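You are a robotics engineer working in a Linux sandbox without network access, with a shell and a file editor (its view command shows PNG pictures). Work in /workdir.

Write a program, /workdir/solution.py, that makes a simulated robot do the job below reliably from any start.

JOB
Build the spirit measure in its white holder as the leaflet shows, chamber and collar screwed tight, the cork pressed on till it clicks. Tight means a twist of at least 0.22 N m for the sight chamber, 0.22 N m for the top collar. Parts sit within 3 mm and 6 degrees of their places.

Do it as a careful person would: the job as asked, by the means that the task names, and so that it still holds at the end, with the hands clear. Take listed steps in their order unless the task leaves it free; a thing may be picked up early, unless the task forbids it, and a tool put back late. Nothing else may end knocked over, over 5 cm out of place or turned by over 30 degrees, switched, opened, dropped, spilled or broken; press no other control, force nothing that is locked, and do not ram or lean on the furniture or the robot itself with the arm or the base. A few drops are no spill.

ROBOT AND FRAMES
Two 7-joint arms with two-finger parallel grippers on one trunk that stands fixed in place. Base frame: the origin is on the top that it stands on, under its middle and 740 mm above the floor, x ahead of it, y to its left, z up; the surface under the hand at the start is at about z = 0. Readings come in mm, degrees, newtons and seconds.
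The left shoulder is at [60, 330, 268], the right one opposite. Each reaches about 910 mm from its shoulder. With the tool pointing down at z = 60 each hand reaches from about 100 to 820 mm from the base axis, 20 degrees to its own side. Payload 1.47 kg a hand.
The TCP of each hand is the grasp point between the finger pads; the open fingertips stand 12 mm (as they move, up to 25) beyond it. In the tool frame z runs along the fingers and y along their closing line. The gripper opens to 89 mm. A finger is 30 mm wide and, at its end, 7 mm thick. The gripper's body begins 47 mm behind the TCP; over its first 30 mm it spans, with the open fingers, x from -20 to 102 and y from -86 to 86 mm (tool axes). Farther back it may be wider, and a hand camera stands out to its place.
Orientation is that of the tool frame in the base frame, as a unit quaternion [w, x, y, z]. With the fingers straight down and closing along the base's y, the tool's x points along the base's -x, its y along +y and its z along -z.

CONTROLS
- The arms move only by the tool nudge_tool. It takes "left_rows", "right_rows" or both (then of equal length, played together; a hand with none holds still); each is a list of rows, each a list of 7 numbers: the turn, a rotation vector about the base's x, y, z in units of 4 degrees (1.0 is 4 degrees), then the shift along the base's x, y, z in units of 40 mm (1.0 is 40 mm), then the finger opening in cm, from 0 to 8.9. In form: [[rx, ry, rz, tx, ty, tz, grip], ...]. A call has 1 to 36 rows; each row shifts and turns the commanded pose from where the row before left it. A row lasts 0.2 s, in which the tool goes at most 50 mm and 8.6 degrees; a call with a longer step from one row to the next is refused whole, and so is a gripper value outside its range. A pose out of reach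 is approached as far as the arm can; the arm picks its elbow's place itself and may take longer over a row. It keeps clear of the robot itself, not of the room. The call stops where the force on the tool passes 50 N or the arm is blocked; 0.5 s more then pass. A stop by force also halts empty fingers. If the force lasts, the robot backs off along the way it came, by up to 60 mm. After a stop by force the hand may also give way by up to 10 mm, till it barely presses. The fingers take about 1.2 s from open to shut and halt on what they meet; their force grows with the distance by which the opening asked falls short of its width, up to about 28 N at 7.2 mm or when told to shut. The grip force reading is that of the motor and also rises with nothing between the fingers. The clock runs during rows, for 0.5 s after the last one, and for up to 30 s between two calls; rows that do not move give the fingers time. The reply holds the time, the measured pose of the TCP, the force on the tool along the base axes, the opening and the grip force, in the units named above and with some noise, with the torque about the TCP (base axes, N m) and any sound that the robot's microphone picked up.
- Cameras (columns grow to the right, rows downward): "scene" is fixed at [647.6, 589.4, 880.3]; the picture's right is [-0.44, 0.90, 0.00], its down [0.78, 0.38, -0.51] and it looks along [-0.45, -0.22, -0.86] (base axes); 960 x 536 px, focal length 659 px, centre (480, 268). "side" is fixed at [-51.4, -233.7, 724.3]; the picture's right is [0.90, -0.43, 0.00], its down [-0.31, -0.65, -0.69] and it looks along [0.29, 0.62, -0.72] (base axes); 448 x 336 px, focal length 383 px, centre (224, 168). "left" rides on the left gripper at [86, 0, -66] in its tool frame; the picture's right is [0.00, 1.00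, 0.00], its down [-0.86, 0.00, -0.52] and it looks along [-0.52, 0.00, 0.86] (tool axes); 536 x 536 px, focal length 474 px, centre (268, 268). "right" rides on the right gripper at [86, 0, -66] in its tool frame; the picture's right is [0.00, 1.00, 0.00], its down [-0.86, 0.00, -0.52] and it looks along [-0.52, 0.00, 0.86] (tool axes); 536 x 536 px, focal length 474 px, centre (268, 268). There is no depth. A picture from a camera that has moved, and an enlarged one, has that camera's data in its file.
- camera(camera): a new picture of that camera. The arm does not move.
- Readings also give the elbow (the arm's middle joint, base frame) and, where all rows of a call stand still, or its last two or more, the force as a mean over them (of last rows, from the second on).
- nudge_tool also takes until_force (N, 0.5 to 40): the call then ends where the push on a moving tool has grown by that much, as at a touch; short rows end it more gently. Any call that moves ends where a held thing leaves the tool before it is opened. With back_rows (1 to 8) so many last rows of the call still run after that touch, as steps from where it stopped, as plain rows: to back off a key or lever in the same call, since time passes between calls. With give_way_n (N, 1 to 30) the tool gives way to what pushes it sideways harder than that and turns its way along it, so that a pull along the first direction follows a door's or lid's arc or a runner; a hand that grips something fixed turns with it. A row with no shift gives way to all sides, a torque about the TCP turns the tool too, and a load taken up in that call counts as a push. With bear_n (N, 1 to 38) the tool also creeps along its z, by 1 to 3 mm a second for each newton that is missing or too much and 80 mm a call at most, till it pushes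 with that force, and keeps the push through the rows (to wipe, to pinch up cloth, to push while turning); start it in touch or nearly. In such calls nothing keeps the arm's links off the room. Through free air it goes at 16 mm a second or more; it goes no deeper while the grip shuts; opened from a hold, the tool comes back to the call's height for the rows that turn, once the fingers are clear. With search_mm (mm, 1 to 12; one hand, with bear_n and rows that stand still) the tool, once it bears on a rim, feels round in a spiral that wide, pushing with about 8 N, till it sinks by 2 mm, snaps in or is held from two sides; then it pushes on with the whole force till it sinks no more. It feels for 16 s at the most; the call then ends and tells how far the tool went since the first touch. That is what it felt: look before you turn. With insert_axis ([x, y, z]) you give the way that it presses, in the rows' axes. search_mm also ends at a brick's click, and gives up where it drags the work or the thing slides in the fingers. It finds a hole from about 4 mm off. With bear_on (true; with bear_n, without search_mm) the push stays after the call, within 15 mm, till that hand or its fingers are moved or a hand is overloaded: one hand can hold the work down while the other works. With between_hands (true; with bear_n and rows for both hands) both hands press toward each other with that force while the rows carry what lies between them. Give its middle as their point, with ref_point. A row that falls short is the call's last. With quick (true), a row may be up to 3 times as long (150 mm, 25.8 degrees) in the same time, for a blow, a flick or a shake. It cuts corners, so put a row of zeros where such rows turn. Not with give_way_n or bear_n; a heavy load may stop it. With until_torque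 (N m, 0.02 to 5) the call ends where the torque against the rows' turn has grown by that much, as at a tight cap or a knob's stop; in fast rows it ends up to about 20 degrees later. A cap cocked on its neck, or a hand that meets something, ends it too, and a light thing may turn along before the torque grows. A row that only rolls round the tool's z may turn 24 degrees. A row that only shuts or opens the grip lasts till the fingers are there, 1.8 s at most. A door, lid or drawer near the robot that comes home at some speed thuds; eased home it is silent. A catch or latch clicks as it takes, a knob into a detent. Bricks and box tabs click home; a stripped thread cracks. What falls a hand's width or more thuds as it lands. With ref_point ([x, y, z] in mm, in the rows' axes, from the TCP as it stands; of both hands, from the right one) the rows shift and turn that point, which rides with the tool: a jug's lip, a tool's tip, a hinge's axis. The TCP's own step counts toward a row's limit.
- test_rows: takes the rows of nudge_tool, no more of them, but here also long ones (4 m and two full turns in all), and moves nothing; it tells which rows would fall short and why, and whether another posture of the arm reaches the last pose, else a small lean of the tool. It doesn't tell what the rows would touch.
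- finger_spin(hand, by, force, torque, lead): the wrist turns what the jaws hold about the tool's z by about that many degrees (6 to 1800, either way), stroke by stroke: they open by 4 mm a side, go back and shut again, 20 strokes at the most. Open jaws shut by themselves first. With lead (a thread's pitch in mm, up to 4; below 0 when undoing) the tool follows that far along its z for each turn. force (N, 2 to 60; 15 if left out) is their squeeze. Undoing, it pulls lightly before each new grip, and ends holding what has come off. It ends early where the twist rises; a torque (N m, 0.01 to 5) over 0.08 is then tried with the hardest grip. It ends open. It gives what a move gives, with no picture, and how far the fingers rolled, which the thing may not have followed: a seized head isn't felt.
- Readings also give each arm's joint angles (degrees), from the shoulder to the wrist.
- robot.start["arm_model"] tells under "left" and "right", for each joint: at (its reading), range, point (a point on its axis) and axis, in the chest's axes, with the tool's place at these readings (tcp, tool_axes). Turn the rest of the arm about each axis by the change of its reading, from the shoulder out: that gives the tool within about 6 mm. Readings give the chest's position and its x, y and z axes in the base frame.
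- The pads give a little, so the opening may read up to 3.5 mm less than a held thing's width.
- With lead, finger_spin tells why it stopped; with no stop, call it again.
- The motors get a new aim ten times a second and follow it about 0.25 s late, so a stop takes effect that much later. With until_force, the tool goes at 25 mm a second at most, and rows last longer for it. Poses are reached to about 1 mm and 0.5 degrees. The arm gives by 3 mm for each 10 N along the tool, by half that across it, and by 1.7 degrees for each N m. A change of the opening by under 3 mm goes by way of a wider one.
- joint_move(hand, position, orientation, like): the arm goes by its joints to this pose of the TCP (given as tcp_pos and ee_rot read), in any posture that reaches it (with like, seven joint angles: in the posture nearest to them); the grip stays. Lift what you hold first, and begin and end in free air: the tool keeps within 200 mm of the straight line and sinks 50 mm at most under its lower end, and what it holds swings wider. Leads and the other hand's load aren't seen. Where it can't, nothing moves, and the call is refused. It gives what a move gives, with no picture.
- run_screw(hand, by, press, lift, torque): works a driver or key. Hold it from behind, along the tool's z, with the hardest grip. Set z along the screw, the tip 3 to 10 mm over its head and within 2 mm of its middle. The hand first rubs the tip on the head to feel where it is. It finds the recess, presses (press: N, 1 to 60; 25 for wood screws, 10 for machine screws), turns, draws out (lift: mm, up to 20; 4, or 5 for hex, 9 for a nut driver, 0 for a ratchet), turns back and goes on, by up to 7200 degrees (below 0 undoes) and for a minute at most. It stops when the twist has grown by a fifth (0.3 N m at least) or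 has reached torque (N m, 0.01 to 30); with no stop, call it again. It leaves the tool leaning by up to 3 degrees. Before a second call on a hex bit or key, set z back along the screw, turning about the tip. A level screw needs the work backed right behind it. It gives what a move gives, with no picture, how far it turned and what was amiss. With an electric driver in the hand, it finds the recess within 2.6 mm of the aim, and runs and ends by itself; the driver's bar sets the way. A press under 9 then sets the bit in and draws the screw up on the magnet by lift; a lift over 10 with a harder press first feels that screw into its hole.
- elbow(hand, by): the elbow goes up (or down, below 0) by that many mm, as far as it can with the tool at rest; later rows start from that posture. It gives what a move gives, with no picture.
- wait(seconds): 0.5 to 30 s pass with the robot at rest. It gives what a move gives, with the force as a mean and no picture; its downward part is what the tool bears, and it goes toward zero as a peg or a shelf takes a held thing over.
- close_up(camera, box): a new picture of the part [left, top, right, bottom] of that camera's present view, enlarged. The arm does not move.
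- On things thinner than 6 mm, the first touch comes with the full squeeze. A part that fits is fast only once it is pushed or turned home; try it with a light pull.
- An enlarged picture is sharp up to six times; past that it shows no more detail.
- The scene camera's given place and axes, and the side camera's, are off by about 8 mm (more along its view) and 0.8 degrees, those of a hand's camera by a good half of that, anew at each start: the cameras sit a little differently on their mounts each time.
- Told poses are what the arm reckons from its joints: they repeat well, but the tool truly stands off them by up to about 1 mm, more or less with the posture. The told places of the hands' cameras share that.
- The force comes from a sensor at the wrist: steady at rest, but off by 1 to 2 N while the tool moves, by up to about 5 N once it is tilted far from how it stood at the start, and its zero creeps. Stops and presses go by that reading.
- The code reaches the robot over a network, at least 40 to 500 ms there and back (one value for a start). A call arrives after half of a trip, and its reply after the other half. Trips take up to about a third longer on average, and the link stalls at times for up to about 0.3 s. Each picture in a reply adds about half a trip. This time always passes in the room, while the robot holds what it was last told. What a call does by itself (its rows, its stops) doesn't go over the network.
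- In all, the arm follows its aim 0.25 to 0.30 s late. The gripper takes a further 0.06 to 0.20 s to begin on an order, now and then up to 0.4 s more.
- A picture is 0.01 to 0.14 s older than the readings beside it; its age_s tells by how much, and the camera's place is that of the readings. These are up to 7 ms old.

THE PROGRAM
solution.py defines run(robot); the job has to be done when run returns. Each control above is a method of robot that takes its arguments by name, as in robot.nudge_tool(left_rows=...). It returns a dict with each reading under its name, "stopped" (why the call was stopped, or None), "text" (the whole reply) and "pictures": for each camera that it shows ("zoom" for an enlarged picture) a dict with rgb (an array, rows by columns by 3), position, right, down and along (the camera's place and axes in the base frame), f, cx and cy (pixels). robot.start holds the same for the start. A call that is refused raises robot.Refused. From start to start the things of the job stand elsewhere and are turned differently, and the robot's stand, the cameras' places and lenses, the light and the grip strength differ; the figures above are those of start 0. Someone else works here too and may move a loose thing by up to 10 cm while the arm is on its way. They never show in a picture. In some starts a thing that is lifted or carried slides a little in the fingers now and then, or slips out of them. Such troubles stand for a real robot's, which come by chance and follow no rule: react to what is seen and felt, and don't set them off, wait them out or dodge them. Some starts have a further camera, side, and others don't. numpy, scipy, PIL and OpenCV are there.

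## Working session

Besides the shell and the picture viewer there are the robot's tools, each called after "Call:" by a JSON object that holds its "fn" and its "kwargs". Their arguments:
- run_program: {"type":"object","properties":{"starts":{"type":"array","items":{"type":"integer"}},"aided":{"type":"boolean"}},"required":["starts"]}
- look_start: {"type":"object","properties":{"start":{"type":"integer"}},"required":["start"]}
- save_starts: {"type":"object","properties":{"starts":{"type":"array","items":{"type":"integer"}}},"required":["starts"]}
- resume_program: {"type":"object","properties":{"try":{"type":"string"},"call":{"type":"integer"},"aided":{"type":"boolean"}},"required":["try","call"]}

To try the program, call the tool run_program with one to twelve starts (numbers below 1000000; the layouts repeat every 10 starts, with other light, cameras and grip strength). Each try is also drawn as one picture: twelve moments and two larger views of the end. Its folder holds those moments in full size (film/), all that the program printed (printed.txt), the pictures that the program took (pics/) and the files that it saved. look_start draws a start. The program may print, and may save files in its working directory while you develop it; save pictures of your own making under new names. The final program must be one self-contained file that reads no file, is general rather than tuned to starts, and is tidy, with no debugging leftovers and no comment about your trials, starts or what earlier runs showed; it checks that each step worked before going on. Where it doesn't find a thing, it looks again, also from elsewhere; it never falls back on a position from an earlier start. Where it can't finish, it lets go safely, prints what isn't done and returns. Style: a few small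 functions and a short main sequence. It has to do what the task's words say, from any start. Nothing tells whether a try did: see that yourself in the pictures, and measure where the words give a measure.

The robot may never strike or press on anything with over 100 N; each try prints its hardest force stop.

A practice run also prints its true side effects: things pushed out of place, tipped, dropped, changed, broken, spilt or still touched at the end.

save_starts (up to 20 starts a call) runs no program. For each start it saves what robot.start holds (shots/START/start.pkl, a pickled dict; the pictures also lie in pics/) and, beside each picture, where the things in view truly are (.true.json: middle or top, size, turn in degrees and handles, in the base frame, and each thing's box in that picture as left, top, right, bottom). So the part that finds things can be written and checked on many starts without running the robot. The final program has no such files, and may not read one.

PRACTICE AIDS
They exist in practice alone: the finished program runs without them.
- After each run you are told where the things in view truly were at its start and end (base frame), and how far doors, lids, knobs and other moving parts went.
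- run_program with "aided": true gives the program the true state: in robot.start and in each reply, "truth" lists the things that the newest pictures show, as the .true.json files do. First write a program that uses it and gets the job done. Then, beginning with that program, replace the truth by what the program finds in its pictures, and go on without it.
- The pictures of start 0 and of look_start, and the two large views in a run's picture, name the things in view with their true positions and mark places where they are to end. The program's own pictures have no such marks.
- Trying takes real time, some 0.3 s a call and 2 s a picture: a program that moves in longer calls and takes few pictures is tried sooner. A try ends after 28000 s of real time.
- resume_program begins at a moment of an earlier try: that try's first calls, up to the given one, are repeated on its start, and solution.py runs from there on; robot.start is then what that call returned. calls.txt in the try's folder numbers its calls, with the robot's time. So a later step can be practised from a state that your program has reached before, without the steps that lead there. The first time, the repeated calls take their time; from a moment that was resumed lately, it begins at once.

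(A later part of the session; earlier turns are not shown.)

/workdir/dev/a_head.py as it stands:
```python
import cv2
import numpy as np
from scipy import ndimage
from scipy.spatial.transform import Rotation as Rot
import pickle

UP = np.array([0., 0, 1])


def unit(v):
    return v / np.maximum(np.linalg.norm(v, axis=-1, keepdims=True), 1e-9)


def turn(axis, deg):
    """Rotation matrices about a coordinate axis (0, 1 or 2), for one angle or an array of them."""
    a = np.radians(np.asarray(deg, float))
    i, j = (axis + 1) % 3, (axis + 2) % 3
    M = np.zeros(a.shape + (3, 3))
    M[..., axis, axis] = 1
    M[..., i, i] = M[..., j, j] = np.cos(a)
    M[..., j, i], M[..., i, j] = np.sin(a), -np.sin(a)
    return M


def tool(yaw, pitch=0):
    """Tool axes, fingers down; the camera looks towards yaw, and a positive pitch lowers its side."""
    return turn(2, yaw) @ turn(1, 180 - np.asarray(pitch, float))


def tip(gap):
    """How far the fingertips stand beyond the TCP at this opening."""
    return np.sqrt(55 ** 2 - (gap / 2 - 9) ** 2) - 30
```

```bash
cd /workdir; ls; ls runs | tail -20; wc -l src/*.py; free -m; for s in 3 6 7; do d=$(ls -d runs/030_start$s*); echo == $d; ls $d | head -20; tail -5 $d/printed.txt; tail -5 $d/calls.txt; done
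```

```text
__pycache__
an
dev
ex
old
pics
runs
shots
solution.py
src
start0
tools
020_start0
021_start1
021_start2
021_start3
021_start4
022_start3
023_start3
024_start3
025_start0
026_start0
027_start4
028_start3
029_start3
030_start3
030_start4
030_start5
030_start6
030_start7
030_start8
030_start9
   62 src/a_head.py
  157 src/b_shapes.py
   92 src/c_arm.py
   48 src/d_room.py
  124 src/e_hand.py
  133 src/f_eye.py
  146 src/g_find.py
   89 src/h_look.py
  117 src/i_grip.py
  221 src/j_build.py
   80 src/x_dev.py
   15 src/y_resume.py
 1284 total
               total        used        free      shared  buff/cache   available
Mem:            3984         298        3760          13          99        3686
Swap:              0           0           0
== runs/030_start3
cal.pkl
calls.txt
chart_110.png
chart_256.png
chart_314.png
chart_367.png
chart_423.png
film
film.png
log.txt
pics
printed.txt
solution.py
state_110.pkl
state_133.pkl
state_156.pkl
state_178.pkl
state_207.pkl
state_256.pkl
state_277.pkl
Setback: the sight chamber was not found
Setback: the spring is not seen in the fingers
Setback: the spring is not in the fingers
Setback: the arm cannot get there
Setback: the arm cannot get there
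473 947.2 s camera
474 950.7 s joint_move
475 951.1 s close_up
476 954.8 s joint_move
477 955.3 s close_up
== runs/030_start6
cal.pkl
calls.txt
chart_174.png
chart_96.png
film
film.png
log.txt
pics
printed.txt
solution.py
state_124.pkl
state_130.pkl
state_174.pkl
state_180.pkl
state_3.pkl
state_96.pkl
survey_160.pkl
survey_204.pkl
survey_30.pkl
v001.jpg
Setback: the spring is no longer where it was
Setback: the spring is no longer where it was
205 407.7 s joint_move
206 409.7 s joint_move
207 410.2 s close_up
208 413.8 s joint_move
209 414.2 s close_up
== runs/030_start7
cal.pkl
calls.txt
chart_104.png
chart_198.png
chart_260.png
film
film.png
log.txt
pics
printed.txt
solution.py
state_104.pkl
state_132.pkl
state_198.pkl
state_2.pkl
state_200.pkl
state_261.pkl
survey_163.pkl
survey_225.pkl
survey_289.pkl
Setback: the spring was not found
Setback: the spring cannot be reached
Setback: the spring was not found
290 479.9 s joint_move
291 481.7 s joint_move
292 482.1 s close_up
293 487.4 s joint_move
294 487.5 s close_up
```

```bash
cd /workdir; cat src/a_head.py src/b_shapes.py src/c_arm.py src/d_room.py
```

```text
"""Builds the spirit measure in its holder with the left arm and its hand camera. Lengths in mm, angles in degrees."""
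from contextlib import suppress
from dataclasses import dataclass, field
from itertools import product

import cv2
import numpy as np
from scipy import ndimage
from scipy.spatial import cKDTree
from scipy.spatial.transform import Rotation as Rot

UP = np.array([0., 0, 1])
STUB = 18  # how high the seals lie on the drying board's stubs
TIGHT = .3  # N m
SURE, LIKELY = .5, .37  # shares of a thing's edges that a picture has to show
norm = np.linalg.norm


class Trouble(Exception):
    """A step did not go as it should."""


class NoWay(Trouble):
    """The arm cannot get to a pose."""


def unit(v):
    return v / np.maximum(norm(v, axis=-1, keepdims=True), 1e-9)


def turn(axis, deg):
    """Rotation matrices about a coordinate axis (0, 1 or 2), for one angle or an array of them."""
    a = np.radians(np.asarray(deg, float))
    i, j = (axis + 1) % 3, (axis + 2) % 3
    M = np.zeros(a.shape + (3, 3))
    M[..., axis, axis] = 1
    M[..., i, i] = M[..., j, j] = np.cos(a)
    M[..., j, i], M[..., i, j] = np.sin(a), -np.sin(a)
    return M


def spin(vector):
    return Rot.from_rotvec(vector, degrees=True).as_matrix()


def heading(v):
    return np.degrees(np.arctan2(v[1], v[0]))


def lean(R):
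    """The angle between a frame's z and the vertical."""
    return np.degrees(np.arccos(np.clip(R[..., 2, 2], -1, 1)))


def grid(*axes):
    return np.stack(np.meshgrid(*axes, indexing='ij'), -1).reshape(-1, len(axes)).astype(float)


def short(have, want):
    """A cost that grows from 0 to 1 as a margin shrinks from what is wanted to nothing."""
    return np.maximum(0, 1 - have / want) ** 2


# ---------------------------------------------------------------- the things of the job

class Shape:
    """A solid made of an outline of (radius, height) turned about z, and of boxes between two corners.

    Bands are painted circles, and rolls are turns about z in which it looks much the same.
    """

    def __init__(self, outline=(), boxes=(), bands=(), clear=False, rolls=(0,)):
        self.outline, self.boxes = np.reshape(outline, (-1, 2)), np.sort(np.reshape(boxes, (-1, 2, 3)), 1)
        self.circles, self.clear, self.rolls = np.vstack([self.outline, np.reshape(bands, (-1, 2))]), clear, rolls
        self.section = np.zeros((300, 100), np.uint8)
        if len(outline):
            cv2.fillPoly(self.section, [np.round((self.outline + [0, 2]) * 4).astype(np.int32)], 1)
            self.section = cv2.erode(self.section, np.ones((3, 3)))
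        self.rims = Shape.edges(self, np.array([300., 0, 0]), 2)[0]
        P = grid(*(np.arange(a + .6, b, 2.1) for a, b in zip(self.rims.min(0), self.rims.max(0))))
        self.cloud = np.random.default_rng(0).permutation(P[Shape.inside(self, P)])
        self.middle, self.height = self.cloud.mean(0) * UP, self.rims[:, 2].max()
        self.size = 2 * norm(self.rims - self.middle, axis=1).max()

    def inside(self, P):
        r, z = np.minimum(np.hypot(P[..., 0], P[..., 1]) * 4 + .5, 99), np.clip(P[..., 2] * 4 + 8.5, 0, 299)
        hit = self.section[z.astype(int), r.astype(int)] > 0
        for low, high in self.boxes:
            hit |= np.all((P > low + .2) & (P < high - .2), -1)
        return hit

    def edges(self, eye, pace):
        """Points on the rims, creases and side contours as seen from eye, and the edges' directions there."""
        P, T, lines = [], [], []
        for r, z in self.circles[self.circles[:, 0] > 0]:
            ring = turn(2, np.linspace(0, 360, int(6.3 * r / pace) + 3, endpoint=False))
            P.append(r * ring[..., 0] + z * UP)
            T.append(ring[..., 1])
        for (r, z), (r2, z2) in zip(self.outline[:-1], self.outline[1:]):
            if z2 - z > 2.5 and r > 0:
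                aside = np.degrees(np.arccos(np.clip((r + (r2 - r) / (z2 - z) * (eye[2] - z)) / norm(eye[:2]), -1, 1)))
                lines += [(r * u + z * UP, r2 * u + z2 * UP) for u in turn(2, heading(eye) + aside * np.array([1, -1]))[..., 0]]
        for box, axis, i, j in product(self.boxes, range(3), (0, 1), (0, 1)):
            lines.append([box[np.roll([k, i, j], axis), [0, 1, 2]] for k in (0, 1)])
        for a, b in lines:
            n = int(norm(b - a) / pace) + 1
            P.append(a + (np.arange(n)[:, None] + .5) / n * (b - a))
            T.append(np.tile(unit(b - a), (n, 1)))
        return np.vstack(P), np.vstack(T)


class Coil(Shape):
    """A spring of round wire with flat end turns."""

    def __init__(self, radius, wire, turns, height):
        self.radius, self.wire = radius, wire
        self.turns, self.rise = (0, .6, turns - .6, turns), (wire, wire, height - wire, height - wire)
        super().__init__([(radius - wire, 0), (radius + wire, 0), (radius + wire, height), (radius - wire, height)], rolls=(0, 120, 240))

    def inside(self, P):
        t = np.arctan2(P[..., 1:2], P[..., :1]) / (2 * np.pi) + np.arange(self.turns[-1] + 1)
        above = np.abs(P[..., 2:] - np.interp(t, self.turns, self.rise, -9, -9)).min(-1)
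        return np.hypot(norm(P[..., :2], axis=-1) - self.radius, above) < self.wire - .1

    def edges(self, eye, pace):
        t = np.arange(0, self.turns[-1], pace / (6.3 * self.radius))
        P = self.radius * turn(2, 360 * t)[..., 0] + np.interp(t, self.turns, self.rise)[:, None] * UP
        T = unit(np.gradient(P, axis=0))
        side = self.wire * unit(np.cross(T, eye - P))
        return np.vstack([P + side, P - side]), np.vstack([T, T])


@dataclass
class Hold:
    """A way to grip a part: across this width, between two heights on it, and so far aside of its axis."""

    width: float
    low: float
    high: float
    squeeze: float = 8
    aside: float = 0

    @property
    def opening(self):
        return self.width + (5.5 if self.aside else 15)


@dataclass(eq=False)
class Thing:
    """A shape with its foot at p and the axes R, and what the job needs to know of it."""

    name: str
    shape: Shape
    tint: tuple = ()  # mean lightness, redness and greenness against the table's, and the spread of the lightness
    rests: tuple = ()  # the tilts and rolls in which it can lie, besides upright
    holds: tuple = (Hold(0, 0, 0),)
    seat: float = 0  # the height of its foot when built in
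    base: 'Thing' = None  # what it goes onto or into
    fixing: str = ''
    p: np.ndarray = None
    R: np.ndarray = field(default_factory=lambda: np.eye(3))
    squash: np.ndarray = field(default_factory=lambda: np.ones(3))

    def __post_init__(self):
        self.hold, self.loose = self.holds[0], self.fixing in ('thread', 'click')

    def world(self, P):
        return P * self.squash @ self.R.T + self.p

    def local(self, P):
        return (P - self.p) @ self.R / self.squash

    @property
    def middle(self):
        return self.world(self.shape.middle)

    @property
    def floor(self):
        return self.world(self.shape.rims)[:, 2].min()

    @property
    def top(self):
        return self.world(self.shape.rims)[:, 2].max()


def washer(outer, inner, height, bevel):
    return Shape([(inner + bevel, 0), (outer - .4, 0), (outer, .4), (outer, height - .4), (outer - .4, height),
                  (inner + bevel, height), (inner, height - bevel), (inner, bevel)])


def make_holder():
    half = [[(5.1, 13, 6), (29.8, 33.8, 18.9)], [(-29.8, 13, 6), (-5.1, 33.8, 18.9)],
            [(13.1, 5.1, 6), (29.8, 13, 18.9)], [(-11.5, 49.5, 0), (11.5, 71.7, 3.2)]]
    whole = [[(-39.5, -49.5, 0), (39.5, 49.5, 6)], [(-29.8, -13, 6), (-13.1, 13, 18.9)]]
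    return Thing('holder', Shape(boxes=np.vstack([whole, half, np.multiply(half, [1, -1, 1])]), rolls=(0, 180)), (.15, .13, 0, .15))


def make_parts(holder):
    """The parts in the leaflet's order."""
    shape = Shape([(0, 0), (11, 0), (12, 1), (12, 14), (10.8, 14), (10.8, 27), (19, 30), (19, 40), (14.4, 40), (14.4, 58.4),
                   (12.8, 60), (9.8, 60), (8.6, 58.8), (8.6, 45), (0, 45)],
                  [[(-3.2, -38.8, 0), (3.2, 38.8, 7.2)], [(0, -3.2, 0), (31.8, 3.2, 7.2)]], rolls=(0, 90, 180, 270))
    body = Thing('valve body', shape, (-.2, .09, -.02, .28), [(76, 180), (103, 40), (103, -40)], [Hold(28.8, 40, 60)], 6, holder)
    spring = Thing('spring', Coil(6.5, 1, 6.85, 26), (-.41, .07, -.01, .27), [(90, 0)], [Hold(15, 15, 26, 4)], 52, body)
    shape = Shape([(0, 0), (3, 0), (4, 1.2), (4, 20), (9, 20), (9, 31.2), (2.9, 33), (2.9, 48.5), (1.8, 50), (0, 50)])
    plunger = Thing('plunger', shape, (-.02, .16, 0, .15), [(90, 0)], [Hold(18, 20, 31, 4)], 58, spring)
    shape = Shape([(15.1, 0), (19.1, 0), (19.1, 50), (14.4, 50), (14.4, 66.4), (12.8, 68), (10.5, 68), (10.5, 46), (15.1, 46)],
                  bands=[(19.2, 2), (19.2, 3.6), (19.2, 45), (19.2, 46.6)], clear=True)
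    chamber = Thing('sight chamber', shape, (-.19, .07, .01, .15), [(90, 0), (180, 0)], [Hold(38.2, 28, 50)], 52, body, 'thread')
    shape, holds = washer(19.6, 15.05, 6, .8), [Hold(39.2, -7.3, 6, 1.4), Hold(4.5, -1, 6, 4.5, 17.3)]
    lower_seal = Thing('lower seal', shape, (-.56, 1, -.31, .14), [], holds, 46, body, 'rubber')
    upper_seal = Thing('upper seal', shape, lower_seal.tint, [], holds, 102, chamber, 'rubber')
    shape = Shape([(15.5, 0), (20, 0), (20, 19), (19, 20), (7, 20), (7, 52), (5.5, 54), (0, 54), (0, 16), (15.5, 16)])
    collar = Thing('top collar', shape, (-.82, .1, -.01, .2), [(90, 0), (112, 0)], [Hold(40, 1.5, 19)], 108, chamber, 'thread')
    ring = Thing('size ring', washer(22, 7.6, 11, 1), (-.28, -.6, .03, .18), [], [Hold(44, 0, 11, 6)], 128, collar)
    shape = Shape([(7.5, 0), (13, 0), (10.85, 26), (7.5, 26)])
    cork = Thing('cork', shape, (-.47, .44, .02, .31), [(95, 0), (180, 0)], [Hold(25.3, 1.5, 26)], 139.4, collar, 'click')
    return [body, spring, plunger, lower_seal, chamber, upper_seal, collar, ring, cork]


# ---------------------------------------------------------------- the arm

def tool(yaw, pitch=0):
    """Tool axes, fingers down; the camera looks towards yaw, and a positive pitch lowers its side."""
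    return turn(2, yaw) @ turn(1, 180 - np.asarray(pitch, float))


def tip(gap):
    """How far the fingertips stand beyond the TCP at this opening."""
    return np.sqrt(55 ** 2 - (gap / 2 - 9) ** 2) - 30


def retreat(R):
    """The way out of a grasp: up, and back along a leaning tool."""
    return unit(UP - R[:, 2])


def gripper(gap):
    """Spheres (x, y, z, radius) in the tool frame that cover the gripper at this opening."""
    y, z = gap / 2, tip(gap)
    half = [(x, y + 3.5, z - d, 3.5) for x in (-11.5, -4, 4, 11.5) for d in (3.5, 11, 20, 34)]
    half += [(0, y + 6, z - 15, 7.5), (0, y + 6, z - 28, 7.5), (0, y + 11, z - 46, 13), (0, 42 + .39 * gap, -46 - .25 * gap, 13),
             (0, 24, -75, 30), (0, 15, -110, 37), (-42, 6, -90, 17), (-42, 6, -112, 17)]
    middle = [(87, 0, -80, 20), (55, 0, -105, 12), (0, 0, -150, 45), (0, 0, -200, 45), (0, 0, -247, 48)]
    return np.vstack([half, np.multiply(half, [1, -1, 1, 1]), middle])


class Arm:
    """Kinematics of one arm, from the model that the robot gives."""

    def __init__(self, start, side):
        model = start['arm_model'][side]
        self.range = np.array(model['range'])
        R, t, points, axes = np.eye(3), np.array(start['chest position'], float), [], []
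        for p, a, at in zip(np.array(model['point']), unit(np.array(model['axis'])), model['at']):
            points.append(R @ p + t)
            axes.append(R @ a)
            R, t = R @ spin(-a * at), t + R @ (p - spin(-a * at) @ p)
        self.shoulder, self.upper, self.fore = points[1], points[3] - points[1], points[5] - points[3]
        self.hand, self.axes = R @ model['tcp'] + t - points[5], np.round(R @ np.array(model['tool_axes']).T)
        self.sign = np.round(np.sum(axes, axis=1))

    def frames(self, q):
        """Shoulder axis, elbow, wrist, TCP and tool axes for joint angles q."""
        Rs = [np.eye(3)]
        for i in range(7):
            Rs.append(Rs[-1] @ turn(2 - i % 2, q[..., i] * self.sign[i]))
        elbow = self.shoulder + Rs[3] @ self.upper
        wrist = elbow + Rs[4] @ self.fore
        return Rs[1][..., 1], elbow, wrist, wrist + Rs[6] @ self.hand, Rs[7] @ self.axes

    def postures(self, p, R):
        """Joint angles that give this tool pose with the wrist unflipped, for each step of the last joint."""
        def slant(v):
            return np.degrees(np.arctan2(v[..., 0], v[..., 2]))
        q7, found = np.arange(-171., 172, 2), []
        R6 = R @ self.axes.T @ turn(2, -q7)
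        d = p - R6 @ self.hand - self.shoulder
        a, b, span, d = norm(self.upper), norm(self.fore), norm(d, axis=1), unit(d)
        with np.errstate(invalid='ignore', divide='ignore'):
            q4 = np.degrees(np.arccos((span ** 2 - a * a - b * b) / (2 * a * b))) + slant(self.upper) - slant(self.fore)
            bend = q4 - slant(self.upper + turn(1, q4) @ self.fore)
            along = np.sum(d * R6[..., 1], 1, keepdims=True)
            across = unit(R6[..., 1] - along * d)
            c = -along / np.tan(np.radians(bend))[:, None] / np.sqrt(1 - along ** 2)
            for side, k in product((1, -1), (1, -1)):
                e = c * across + side * np.sqrt(1 - c * c) * np.cross(d, across)
                R4 = np.stack([e, np.cross(d, e), d], -1) @ turn(1, bend)
                S, W = R4 @ turn(1, -q4), R4.transpose(0, 2, 1) @ R6
                q123 = np.degrees([np.arctan2(k * S[:, 1, 2], k * S[:, 0, 2]), k * np.arccos(S[:, 2, 2]),
                                   np.arctan2(k * S[:, 2, 1], -k * S[:, 2, 0])])
                q56 = np.degrees([np.arctan2(-W[:, 0, 1], W[:, 1, 1]), np.arctan2(-W[:, 2, 0], W[:, 2, 2])])
                found.append(np.vstack([q123, q4, q56, q7]).T * self.sign)
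            q = np.vstack(found)
            return q[np.all((q > self.range[:, 0]) & (q < self.range[:, 1]), 1) & np.all(np.abs(q[:, [2, 4]]) < 100, 1)]

    def own_gap(self, q):
        """Room to spare between the hand and the arm's own column and shoulder."""
        side, _, wrist, p, R = self.frames(q)
        spots = np.array([[0, 0, 0], [0, 55, -60], [0, -55, -60], [86, 0, -66], [0, 0, -110], [0, 0, -170], [0, 0, -247]])
        P = np.concatenate([p[:, None] + spots @ R.transpose(0, 2, 1), wrist[:, None]], 1) - self.shoulder
        column = norm(P * [1, 1, 0] + np.maximum(P, 0) * UP, axis=2)
        bulge = norm(P + 80 * side[:, None], axis=2) + 10
        return (np.minimum(column, bulge) - [84, 80, 80, 90, 120, 120, 125, 140]).min(1)

    def strain(self, q):
        """How awkward postures are: near a joint's end or the arm's own body, or with the elbow low or far aside."""
        room = np.minimum(q - self.range[:, 0], self.range[:, 1] - q)
        return (4 * short(room, np.array([25, 25, 25, 15, 20, 20, 25])).sum(1) + 4 * short(self.own_gap(q), 30)
                + short(self.frames(q)[1][:, 2] - 420, 100) + (q[:, [2, 4]] ** 2).sum(1) / 70 ** 2)

CELLS = grid(np.arange(-200, 760, 2), np.arange(-400, 1000, 2), [0]).reshape(480, 700, 3)


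def cell(P):
    """Where the places P lie in a chart of the table."""
    return tuple(np.clip(np.round((P[..., k] - CELLS[0, 0, k]) / 2), 0, CELLS.shape[k] - 1).astype(int) for k in (0, 1))


def distance_to(chart):
    return 2 * ndimage.distance_transform_edt(~chart) if chart.any() else np.full(chart.shape, 999.)


def footprint(thing, margin):
    chart = np.zeros(CELLS.shape[:2], bool)
    chart[cell(thing.world(thing.shape.cloud))] = True
    return ndimage.binary_fill_holes(distance_to(chart) <= margin)


class Room:
    """What the arms must keep clear of: the known things, the robot's mast, and whatever is not seen to be flat.

    The unknown is taken to rise like a steep hill from its edge, up to the leaflet's height.
    """

    def __init__(self, things):
        self.things, self.bare = things, np.zeros(CELLS.shape[:2], bool)
        self.chart(self.bare)

    def known(self, *but):
        return [thing for thing in self.things if thing not in but and thing.p is not None]

    def chart(self, flat):
        for thing in self.known():
            flat = flat | footprint(thing, 10 + 3 * np.clip(thing.floor, 0, 8))
        self.inland = distance_to(flat) - distance_to(~flat)

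    def gap(self, P, *but):
        """About how far the points P are from anything but the table and the things named."""
        z = P[..., 2]
        gap = np.maximum((z - 1.4 * self.inland[cell(P)]) / 1.72, z - 275)
        gap = np.minimum(gap, np.maximum(norm(P[..., :2], axis=-1) - np.where(z < 130, 85, 35), z - 900))
        clouds = [thing.world(thing.shape.cloud) for thing in self.known(*but)]
        if clouds:
            tree = cKDTree(np.vstack(clouds), balanced_tree=False)
            gap = np.minimum(gap, tree.query(P, eps=.1, distance_upper_bound=110)[0] - 1.5)
        return gap
```

```bash
cd /workdir; cat src/e_hand.py src/f_eye.py src/g_find.py
```

```text
class Hand:
    """One arm's moves. While the hand holds a part, that part's pose follows the tool."""

    def __init__(self, robot, side, room):
        self.robot, self.side, self.room, self.arm = robot, side, room, Arm(robot.start, side)
        self.held, self.grip, self.heard = None, 89., ''
        self.note(robot.start)
        self.aim = self.p, self.R

    def stands(self, p, R):
        if self.held:
            self.held.p, self.held.R = p + R @ self.R.T @ (self.held.p - self.p), R @ self.R.T @ self.held.R
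        self.p, self.R = p, R

    def note(self, reply):
        def reading(name):
            return np.array(reply[f'{self.side}_{name}'], float)
        self.stands(reading('tcp_pos'), Rot.from_quat(np.roll(reading('ee_rot'), -1)).as_matrix())
        self.q, self.gap = reading('joint angles'), float(reading('finger_gap'))
        self.heard += str(reply.get('heard') or '')
        return reply

    def call(self, control, **args):
        try:
            return self.note(getattr(self.robot, control)(**args))
        except self.robot.Refused as why:
            raise NoWay(f'the arm would not go: {why}')

    def rows(self, p, R, pace):
        shift, roll = p - self.aim[0], Rot.from_matrix(R @ self.aim[1].T).as_rotvec(degrees=True)
        n = int(np.clip(np.ceil(max(norm(shift) / pace, norm(roll) / 6)), 1, 36))
        return {self.side + '_rows': [[*(roll / n / 4).tolist(), *(shift / n / 40).tolist(), self.grip / 10]] * n}

    def glide(self, p, R=None, pace=25., **options):
        """Moves in a straight line by pace mm a row; tells whether it got there without a stop."""
        R = self.aim[1] if R is None else R
        reply = self.call('nudge_tool', **self.rows(p, R, pace), **options)
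        arrived = not reply['stopped'] and norm(self.p - p) < 4
        self.aim = (p, R) if arrived else (self.p, self.R)
        return arrived

    def verdict(self, p, R):
        """What the robot says of a straight move to this pose."""
        return self.robot.test_rows(**self.rows(p, R, 25))['text']

    def jaws(self, opening):
        if opening != self.grip:
            self.grip = float(np.clip(opening, 0, 89))
            self.glide(self.aim[0])

    def spare(self, q):
        """The least distance from the room of the forearm, the gripper and what it holds, for each posture."""
        _, elbow, wrist, p, R = self.arm.frames(q)
        S = gripper(self.gap)
        if self.held:
            rims = self.held.shape.rims
            S = np.vstack([S, np.pad((self.held.world(rims[::len(rims) // 60 + 1]) - self.p) @ self.R, ((0, 0), (0, 1)))])
        links = np.stack([wrist, (2 * wrist + elbow) / 3, (wrist + 2 * elbow) / 3, elbow], 1)
        P = np.concatenate([p[:, None] + S[:, :3] @ R.transpose(0, 2, 1), links], 1)
        gaps = np.minimum(self.room.gap(P, self.held), P[..., 2] - 65) - np.r_[S[:, 3], 70, 55, 60, 70]
        return np.minimum(gaps.min(1), self.arm.own_gap(q) + 25)

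    def raised(self, q, by):
        p, R = self.arm.frames(q)[3:]
        high = self.arm.postures(p + by * retreat(R), R)
        return high[np.argmin(self.arm.strain(high) + np.abs(high - q).sum(1) / 30)] if by and len(high) else q

    def route(self, goal):
        """Postures to pass on the way to goal, no higher than the room demands."""
        for a, b in sorted(product((0, 40, 90, 150, 230), repeat=2), key=sum):
            stops = self.raised(self.q, a), self.raised(goal, b), goal
            if self.spare(np.linspace(*stops[:2], 40)).min() > 14:
                return [stop for stop, go in zip(stops, (a, True, b)) if go]
        raise NoWay('no clear way for the arm')

    def travel(self, goal, p, R):
        """Goes by the joints to the tool pose p, R in the posture goal."""
        for stop in self.route(goal):
            legs = int(np.max(np.abs(stop - self.q) / [50, 40, 50, 40, 50, 50, 120])) + 1
            for q in np.linspace(self.q, stop, legs + 1)[1:]:
                pose = (p, R) if np.allclose(q, goal) else self.arm.frames(q)[3:]
                reply = self.call('joint_move', hand=self.side, position=pose[0].tolist(), like=q.tolist(),
                                  orientation=np.roll(Rot.from_matrix(pose[1]).as_quat(), 1).tolist())
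                self.aim = (self.p, self.R) if reply['stopped'] else pose
                if reply['stopped']:
                    raise Trouble(f"the arm was stopped: {reply['stopped']}")

    def clearance(self, poses, *but):
        """The gripper's least distance from the room in each tool pose; only the fingertips may come near the table."""
        S = gripper(self.gap)
        P = np.array([p + S[:, :3] @ R.T for p, R in poses])
        return (np.minimum(self.room.gap(P, *but), P[..., 2] + 10 * (S[:, 3] < 8)) - S[:, 3]).min(1)

    def rank(self, poses, costs, rise, target):
        """Sorts tool poses, to be entered from rise mm away, by cost, room and ease; gives (index, posture to enter from)."""
        way_in = [(p + k * rise * retreat(R), R) for p, R in poses for k in (0, .12, .3, .6, 1)]
        room, ranked = self.clearance(way_in, target).reshape(-1, 5).min(1), []
        for i in np.flatnonzero((room > 1) & np.isfinite(costs)):
            p, R = poses[i]
            low, high = self.arm.postures(p, R), self.arm.postures(p + rise * retreat(R), R)
            low, high = (q[self.arm.own_gap(q) > 0] for q in (low, high))
            if len(low) and len(high):
                cost = (self.arm.strain(low) + np.abs(high[:, None] - low).sum(2) / 80).min(1)
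                cost += self.arm.strain(high) + np.abs(high - self.q).sum(1) / 400 + costs[i] + 8 * short(room[i], 14)
                ranked.append((cost.min(), i, high[cost.argmin()]))
        return [entry[1:] for entry in sorted(ranked, key=lambda entry: entry[0])]

    def go(self, poses, costs=None, rise=0., target=None):
        """Travels to rise mm above the best of these tool poses that the arm can enter; gives its index."""
        costs, near = np.zeros(len(poses)) if costs is None else costs, False
        for i, q in self.rank(poses, costs, rise, target)[:25]:
            p, R = poses[i]
            if near and 'no clear posture' in self.verdict(p, R):
                continue
            try:
                self.travel(q, p + rise * retreat(R), R)
            except NoWay:
                continue
            near = True
            if not rise or 'short' not in self.verdict(p, R):
                return i
        raise NoWay('the arm cannot get there')


# ---------------------------------------------------------------- the hand camera

CAMERA_AT = np.array([85.8, 0, -65.8])
CAMERA_AXES = np.array([[0, 1, 0], [-.8566, 0, -.516], [-.516, 0, .8566]]).T


def sample(image, U):
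    """Reads an image at the pixels U (rows by columns by 2)."""
    return cv2.remap(image, U.astype(np.float32), None, cv2.INTER_LINEAR, borderMode=cv2.BORDER_REPLICATE)


def unhidden(P, eye, solids):
    """Which points can be seen from eye past these solids."""
    rays = P[:, None] + unit(eye - P)[:, None] * np.r_[.5:8:.5, 8:100:1.5][:, None]
    seen = np.ones(len(P), bool)
    for solid in solids:
        near = seen & (norm(np.cross(solid.middle - P, unit(eye - P)), axis=1) < solid.shape.size / 2)
        if not solid.shape.clear:
            seen[near] = ~solid.shape.inside(solid.local(rays[near])).any(1)
    return seen


class View:
    """A picture of the hand camera. Its mount is that camera's shift and turn from the told place."""

    def __init__(self, picture, hand, mount):
        self.rgb, self.f, self.centre = picture['rgb'], picture['f'], np.array([picture['cx'], picture['cy']]) - .5
        self.axes = Rot.from_matrix(np.transpose([picture['right'], picture['down'], picture['along']])).as_matrix()
        self.at, self.mount = np.array(picture['position'], float), mount
        R = Rot.from_matrix(self.axes @ CAMERA_AXES.T).as_matrix()
        hand.stands(self.at - R @ CAMERA_AT, R)
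        y, z = hand.gap / 2, tip(hand.gap)
        finger = [[(-15, y, z - 39), (15, y + 7.5, z)], [(-9, y + 3, z - 62), (9, y + 16, z - 12)]]
        self.fingers = [Thing('finger', Shape(boxes=np.multiply(finger, [1, k, 1])), R=hand.R, p=hand.p) for k in (1, -1)]
        self.shades = cv2.GaussianBlur(np.log(self.rgb.astype(np.float32) + 25), (0, 0), 1.1)
        self.slopes = [cv2.Sobel(self.shades, -1, *order, scale=1 / 8) for order in ((1, 0), (0, 1))]

    @property
    def eye(self):
        return self.at + self.axes @ self.mount[:3]

    def project(self, P, change=np.zeros(6)):
        v = ((P - self.at) @ self.axes - self.mount[:3] - change[:3]) @ spin(self.mount[3:] + change[3:])
        return v[..., :2] / np.maximum(v[..., 2:], 1) * self.f + self.centre

    def shows(self, U):
        return np.all((U > 2) & (U < np.array(self.rgb.shape[1::-1]) - 3), -1)

    def outline(self, things, others, pace):
        """The edge points of things that should show here, and the edges' normals in the picture."""
        edges = [thing.shape.edges(thing.local(self.eye), pace) for thing in things]
        P = np.vstack([thing.world(points) for thing, (points, _) in zip(things, edges)])
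        T = np.vstack([tangents @ thing.R.T for thing, (_, tangents) in zip(things, edges)])
        U = self.project(P)
        along = self.project(P + T) - U
        keep = self.shows(U) & (norm(along, axis=1) > .3 * np.median(norm(along, axis=1)))
        keep[keep] = unhidden(P[keep], self.eye, [*things, *others, *self.fingers])
        return P[keep], unit(along[keep])[:, ::-1] * [1, -1]

    def crossings(self, U, N, reach):
        """Offsets and strengths of the clearest picture edges met along the normals N within reach pixels of U."""
        steps = np.arange(-reach, reach + .1, .5)
        gx, gy = (sample(slope, U[:, None] + steps[:, None] * N[:, None]) for slope in self.slopes)
        nx, ny = N.T[..., None, None]
        e = np.maximum(((gx * nx + gy * ny) ** 2 - 2 * (gy * nx - gx * ny) ** 2).sum(2), 0) + 1e-9
        peaks = (e == ndimage.maximum_filter1d(e, 5)) * e / (e + .012 ** 2) * np.sqrt(e / ndimage.maximum_filter1d(e, 17))
        best = np.argsort(-peaks, 1)[:, :7]
        return steps[best], np.take_along_axis(peaks, best, 1)


def settle(J, offsets, strengths, spread, now, tries):
    """The change of parameters that lays most model points on picture edges, and how well each point then lies."""
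    prior = 1 / np.maximum(spread, 1e-4) ** 2
    steps = np.random.default_rng(0).normal(size=(tries, len(spread))) * spread * (np.arange(tries) > 0)[:, None]
    for blur in np.geomspace(max(np.abs(offsets).max() / 6, 2.5), 1.3, 14):
        pull = strengths * np.exp(-.5 * ((offsets - (steps @ J.T)[..., None]) / blur) ** 2)
        weight = 1 / (pull.sum(2) + .15) / 9
        H = (J.T * (pull.sum(2) * weight)[:, None]) @ J + np.diag(prior)
        steps = np.linalg.solve(H, (((pull * offsets).sum(2) * weight) @ J - prior * now)[..., None])[..., 0]
    lie = pull.max(2)
    best = np.argmax(lie.mean(1) - .004 * ((steps + now) ** 2 * prior).sum(1))
    return steps[best], lie[best]


def fit(things, views, spread, others=(), axes=np.eye(3), loose=np.zeros(6)):
    """Shifts and turns things as one till their edges lie on those in the views; gives the share that was matched.

    spread says how far they may be off along and about the given axes, loose the same of the camera's mount.
    """
    def moved(P, x):
        return (P - pivot) @ (axes @ spin(x[3:6]) @ axes.T).T + pivot + axes @ x[:3]
    spread, total, lie = np.r_[spread, loose], np.zeros(12), [0]
    for reach, tries in ((50, 40), (14, 1), (6, 1)):
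        pivot, rows = things[0].world((things[0].hold.low + things[0].hold.high) / 2 * UP), []
        for view in views:
            P, N = view.outline(things, others, max(.7, max(thing.shape.size for thing in things) / 60))
            if len(P) > 20:
                U = view.project(P)
                J = np.transpose([np.sum((view.project(moved(P, x), x[6:]) - U) * N, 1) * 100 for x in np.eye(12) / 100])
                rows.append((J, *view.crossings(U, N, min(reach, 6 + int(2.5 * norm(J * spread, axis=1).max())))))
        if not rows:
            return 0.
        x, lie = settle(*map(np.vstack, zip(*rows)), spread, total, tries)
        total += x
        views[0].mount += x[6:]
        for thing in things:
            thing.p, thing.R = moved(thing.p, x), axes @ spin(x[3:6]) @ axes.T @ thing.R
    return float(np.mean(lie))


class Eye:
    """Takes the hand camera's pictures."""

    def __init__(self, hand):
        self.hand, self.mount, self.turns = hand, np.zeros(6), {}
        self.lens = hand.robot.start['pictures'][hand.side]

    def wide(self):
        return View(self.hand.robot.camera(camera=self.hand.side)['pictures'][self.hand.side], self.hand, self.mount)

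    def close(self, P, size):
        """A picture enlarged on what lies within size mm around P."""
        v = (P - self.hand.p - self.hand.R @ CAMERA_AT) @ self.hand.R @ CAMERA_AXES - self.mount[:3]
        half = np.clip(self.lens['f'] * size / 2 / v[2], 45, self.lens['cx'])
        middle = np.clip(self.lens['cx'] + self.lens['f'] * v[:2] / v[2], half, 2 * self.lens['cx'] - half)
        reply = self.hand.robot.close_up(camera=self.hand.side, box=np.r_[middle - half, middle + half].astype(int).tolist())
        return View(reply['pictures']['zoom'], self.hand, self.mount)

    def facing(self, P, R, distance):
        """The tool pose with axes R that has P straight ahead of the camera."""
        return P - R @ (CAMERA_AT + distance * CAMERA_AXES[:, 2]), R

# ---------------------------------------------------------------- finding things on the table

STATIONS = (220, 125), (250, 78), (440, 52), (250, 26), (440, 17), (440, -18), (250, -26), (440, -53), (330, -72), (200, -105)
TINTS = np.array([[1 / 3, 1 / 3, 1 / 3], [1, 0, -1], [-.5, 1, -.5]], np.float32).T  # lightness, redness, greenness


class Overview:
    """A wide view from above, sorted into bare table, colours against the table's, edges by direction, and changes."""

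    def __init__(self, view, table, earlier):
        self.view, self.tint = view, view.shades @ TINTS - table
        self.changed = np.zeros(view.shades.shape[:2], bool)
        for old in (old.view for old in earlier if norm(old.view.at - view.at) < 3 and norm(old.view.axes - view.axes) < .02):
            shades, near = view.shades - np.median(view.shades - old.shades, (0, 1)), np.ones((5, 5))
            self.changed = np.maximum(shades - cv2.dilate(old.shades, near), cv2.erode(old.shades, near) - shades).max(2) > .06
        smooth, (gx, gy) = cv2.GaussianBlur(self.tint, (0, 0), 1.2), view.slopes
        alike = (norm(smooth[..., 1:], axis=2) < .04) & ((gx ** 2 + gy ** 2).mean(2) < .016 ** 2)
        self.tint[..., 0] -= np.median(smooth[alike, 0]) if alike.sum() > 20000 else 0
        patches = ndimage.label(alike & (np.abs(self.tint[..., 0] + .12) < .48))[0]
        self.bare = (np.bincount(patches.ravel()) > 6000)[patches] & (patches > 0)
        self.open = np.ones(alike.shape, np.uint8)
        for finger in view.fingers:
            cv2.fillConvexPoly(self.open, cv2.convexHull(view.project(finger.world(finger.shape.rims)).astype(np.int32)), 0)
        self.open = cv2.erode(self.open, np.ones((15, 15)), borderValue=0) > 0
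        ridges = []
        for nx, ny, _ in turn(2, np.arange(0, 180, 15))[..., 1].astype(np.float32):
            e = np.maximum(((gx * nx + gy * ny) ** 2 - 2 * (gy * nx - gx * ny) ** 2).sum(2), 0) + 1e-9
            ridges.append(cv2.GaussianBlur(e / (e + .03 ** 2) * np.sqrt(e / cv2.dilate(e, np.ones((5, 5)))), (0, 0), 1))
        self.ridges = (ridges - cv2.GaussianBlur(np.mean(ridges, 0), (0, 0), 4)) * self.open

    def pixels(self, spots, P=np.zeros((1, 3))):
        """Flat indices of the pixels that show the points P about each of the spots."""
        view, side = self.view, len(self.open)
        axes = view.axes @ spin(view.mount[3:])
        x, y, z = np.float32((spots - view.eye) @ axes).T[..., None] + np.float32(P @ axes).T[:, None]
        column, row = (np.clip(k * (view.f / z) + side / 2, 0, side - 1).astype(np.int32) for k in (x, y))
        return row * side + column


class Survey:
    """Charts of the table made from several overviews, and a search for things in them."""

    def __init__(self, views, base, earlier=()):
        near = CELLS[np.abs(norm(CELLS - base * [1, 1, 0] - [20, 0, 0], axis=2) - 110) < 20]
        shades = [sample(view.shades, view.project(near)[None])[0, view.shows(view.project(near))] for view in views]
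        self.views = [Overview(view, np.median(np.vstack(shades) @ TINTS, 0), earlier) for view in views]
        self.chart()

    def chart(self):
        self.bare, mat, wood = np.zeros((3, *CELLS.shape[:2]), bool)
        for view in self.views:
            at = view.pixels(CELLS.reshape(-1, 3)).reshape(mat.shape)
            seen, (light, red, green) = view.open.take(at), view.tint.reshape(-1, 3).T.take(at, 1)
            self.bare |= seen & view.bare.take(at)
            mat |= seen & (green > .25) & (red < .2)
            wood |= seen & (red > .4) & (light > -.35)
        self.mat, self.wood = (ndimage.binary_opening(ndimage.binary_closing(k, iterations=5), iterations=14) for k in (mat, wood))

    def showing(self, spots, P):
        """Each view, the spots that it shows, and its pixels of the points P about them."""
        for view in self.views:
            seen = view.open.take(view.pixels(spots, P.mean(0)[None]))[:, 0]
            yield view, seen, view.pixels(spots[seen], P)

    def colours(self, spots, P):
        """Mean lightness, redness and greenness at the points P about each spot, and the spread of the lightness."""
        total, count = np.zeros((len(spots), 4)), np.full((len(spots), 1), .001)
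        for view, seen, at in self.showing(spots, P):
            tint = view.tint.reshape(-1, 3).take(at, 0)
            total[seen] += np.c_[tint.mean(1), tint[..., 0].std(1)]
            count[seen] += 1
        return total / count

    def off_colour(self, thing, spots, P):
        allowed = [.16, .04, .02, .06] + np.array([0, .15, .08, 0]) * abs(thing.tint[1]) + np.array([0, 0, 0, .2]) * thing.tint[3]
        return norm((self.colours(spots, P) - thing.tint) / allowed, axis=1)

    def edginess(self, spots, P, T):
        total, count = np.zeros(len(spots)), np.full(len(spots), .4)
        for view, seen, at in self.showing(spots, P):
            way = np.round(heading((T @ view.view.axes).T) / 15).astype(np.int32) % 12
            total[seen] += view.ridges.take(at + way * view.open.size).mean(1)
            count[seen] += 1
        return total / count

    def change(self, spots, P):
        """The share of the points P about each spot that look otherwise than in an earlier survey."""
        total, count = np.zeros(len(spots)), np.full(len(spots), .001)
        for view, seen, at in self.showing(spots, P):
            total[seen] += view.changed.take(at).mean(1)
            count[seen] += 1
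        return total / count

    def search(self, thing, others):
        """The places where a thing seems to be, best first, each with its likeliest poses there."""
        shape, level, spots, found = thing.shape, self.bare | self.mat | self.wood, ~self.bare, []
        for other in others:
            level |= footprint(other, 6)
            spots &= ~footprint(other, 4) | (other.base is None)
        spots = CELLS[spots & (distance_to(level) < shape.size / 2)]
        around = level[cell(spots[:, None] + (shape.size / 2 + 8) * turn(2, np.arange(0, 360, 15))[..., 0])].mean(1)
        _, _, P, T, bulk, _ = next(attitudes(thing))
        around += 1.5 * self.change(spots, bulk)
        rough = self.edginess(spots, P, T) + .2 * around - .01 * self.off_colour(thing, spots, bulk) ** 2
        rough -= self.bare[cell(spots[:, None] + bulk / 2)].mean(1)
        keep = np.argsort(-rough)[:2000]
        spots, around = spots[keep], around[keep]
        for tilt, R, P, T, bulk, foot in attitudes(thing):
            score = self.edginess(spots, P, T) + .2 * around - .3 * self.bare[cell(spots[:, None] + bulk)].mean(1)
            score -= .01 * self.off_colour(thing, spots, bulk) ** 2 + .03 * (tilt > 0)
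            for _ in range(4):
                spot = spots[score.argmax()]
                found.append((score.max(), spot, spot + foot, R))
                score[norm(spots - spot, axis=1) < 20] = -9
        return gather(found)


def attitudes(thing):
    """For each way that a thing can rest: its edges, their directions, its bulk and its foot, about the spot under its middle."""
    shape, round_ = thing.shape, not len(thing.shape.boxes)
    for tilt, roll in [(0, 0), *thing.rests]:
        for height in (STUB, 0) if thing.fixing == 'rubber' else (0,):
            model = Thing('', shape, R=turn(1, tilt) @ turn(2, roll), p=np.zeros(3))
            model.p = UP * (height - model.floor) - model.middle * [1, 1, 0]
            eye = np.array([1., 0, 480])
            P, T = shape.edges(model.local(eye), 1)
            P, T = model.world(P), T @ model.R.T
            keep = np.random.default_rng(0).permutation(np.flatnonzero(np.abs(T[:, 2]) < .7))[:600]
            keep = keep[unhidden(P[keep], eye, [model])][:int(shape.size / 2) + 45]
            ways = 24 if tilt % 180 else 1 if round_ else int(shape.size / 2)
            for Q in turn(2, np.linspace(0, 360, ways, endpoint=False)):
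                yield tilt, Q @ model.R, P[keep] @ Q.T, T[keep] @ Q.T, model.world(shape.cloud[:40]) @ Q.T, Q @ model.p


def gather(found):
    """Groups scored poses by place, and keeps at each place a few whose axes point different ways."""
    places = []
    for score, spot, p, R in sorted(found, key=lambda entry: -entry[0]):
        poses = next((poses for at, _, poses in places if norm(at - spot) < 20), None)
        if poses is None:
            places.append((spot, score, [(p, R)]))
        elif len(poses) < 3 and all(R[:, 2] @ other[:, 2] < .8 for _, other in poses):
            poses.append((p, R))
    return places
```

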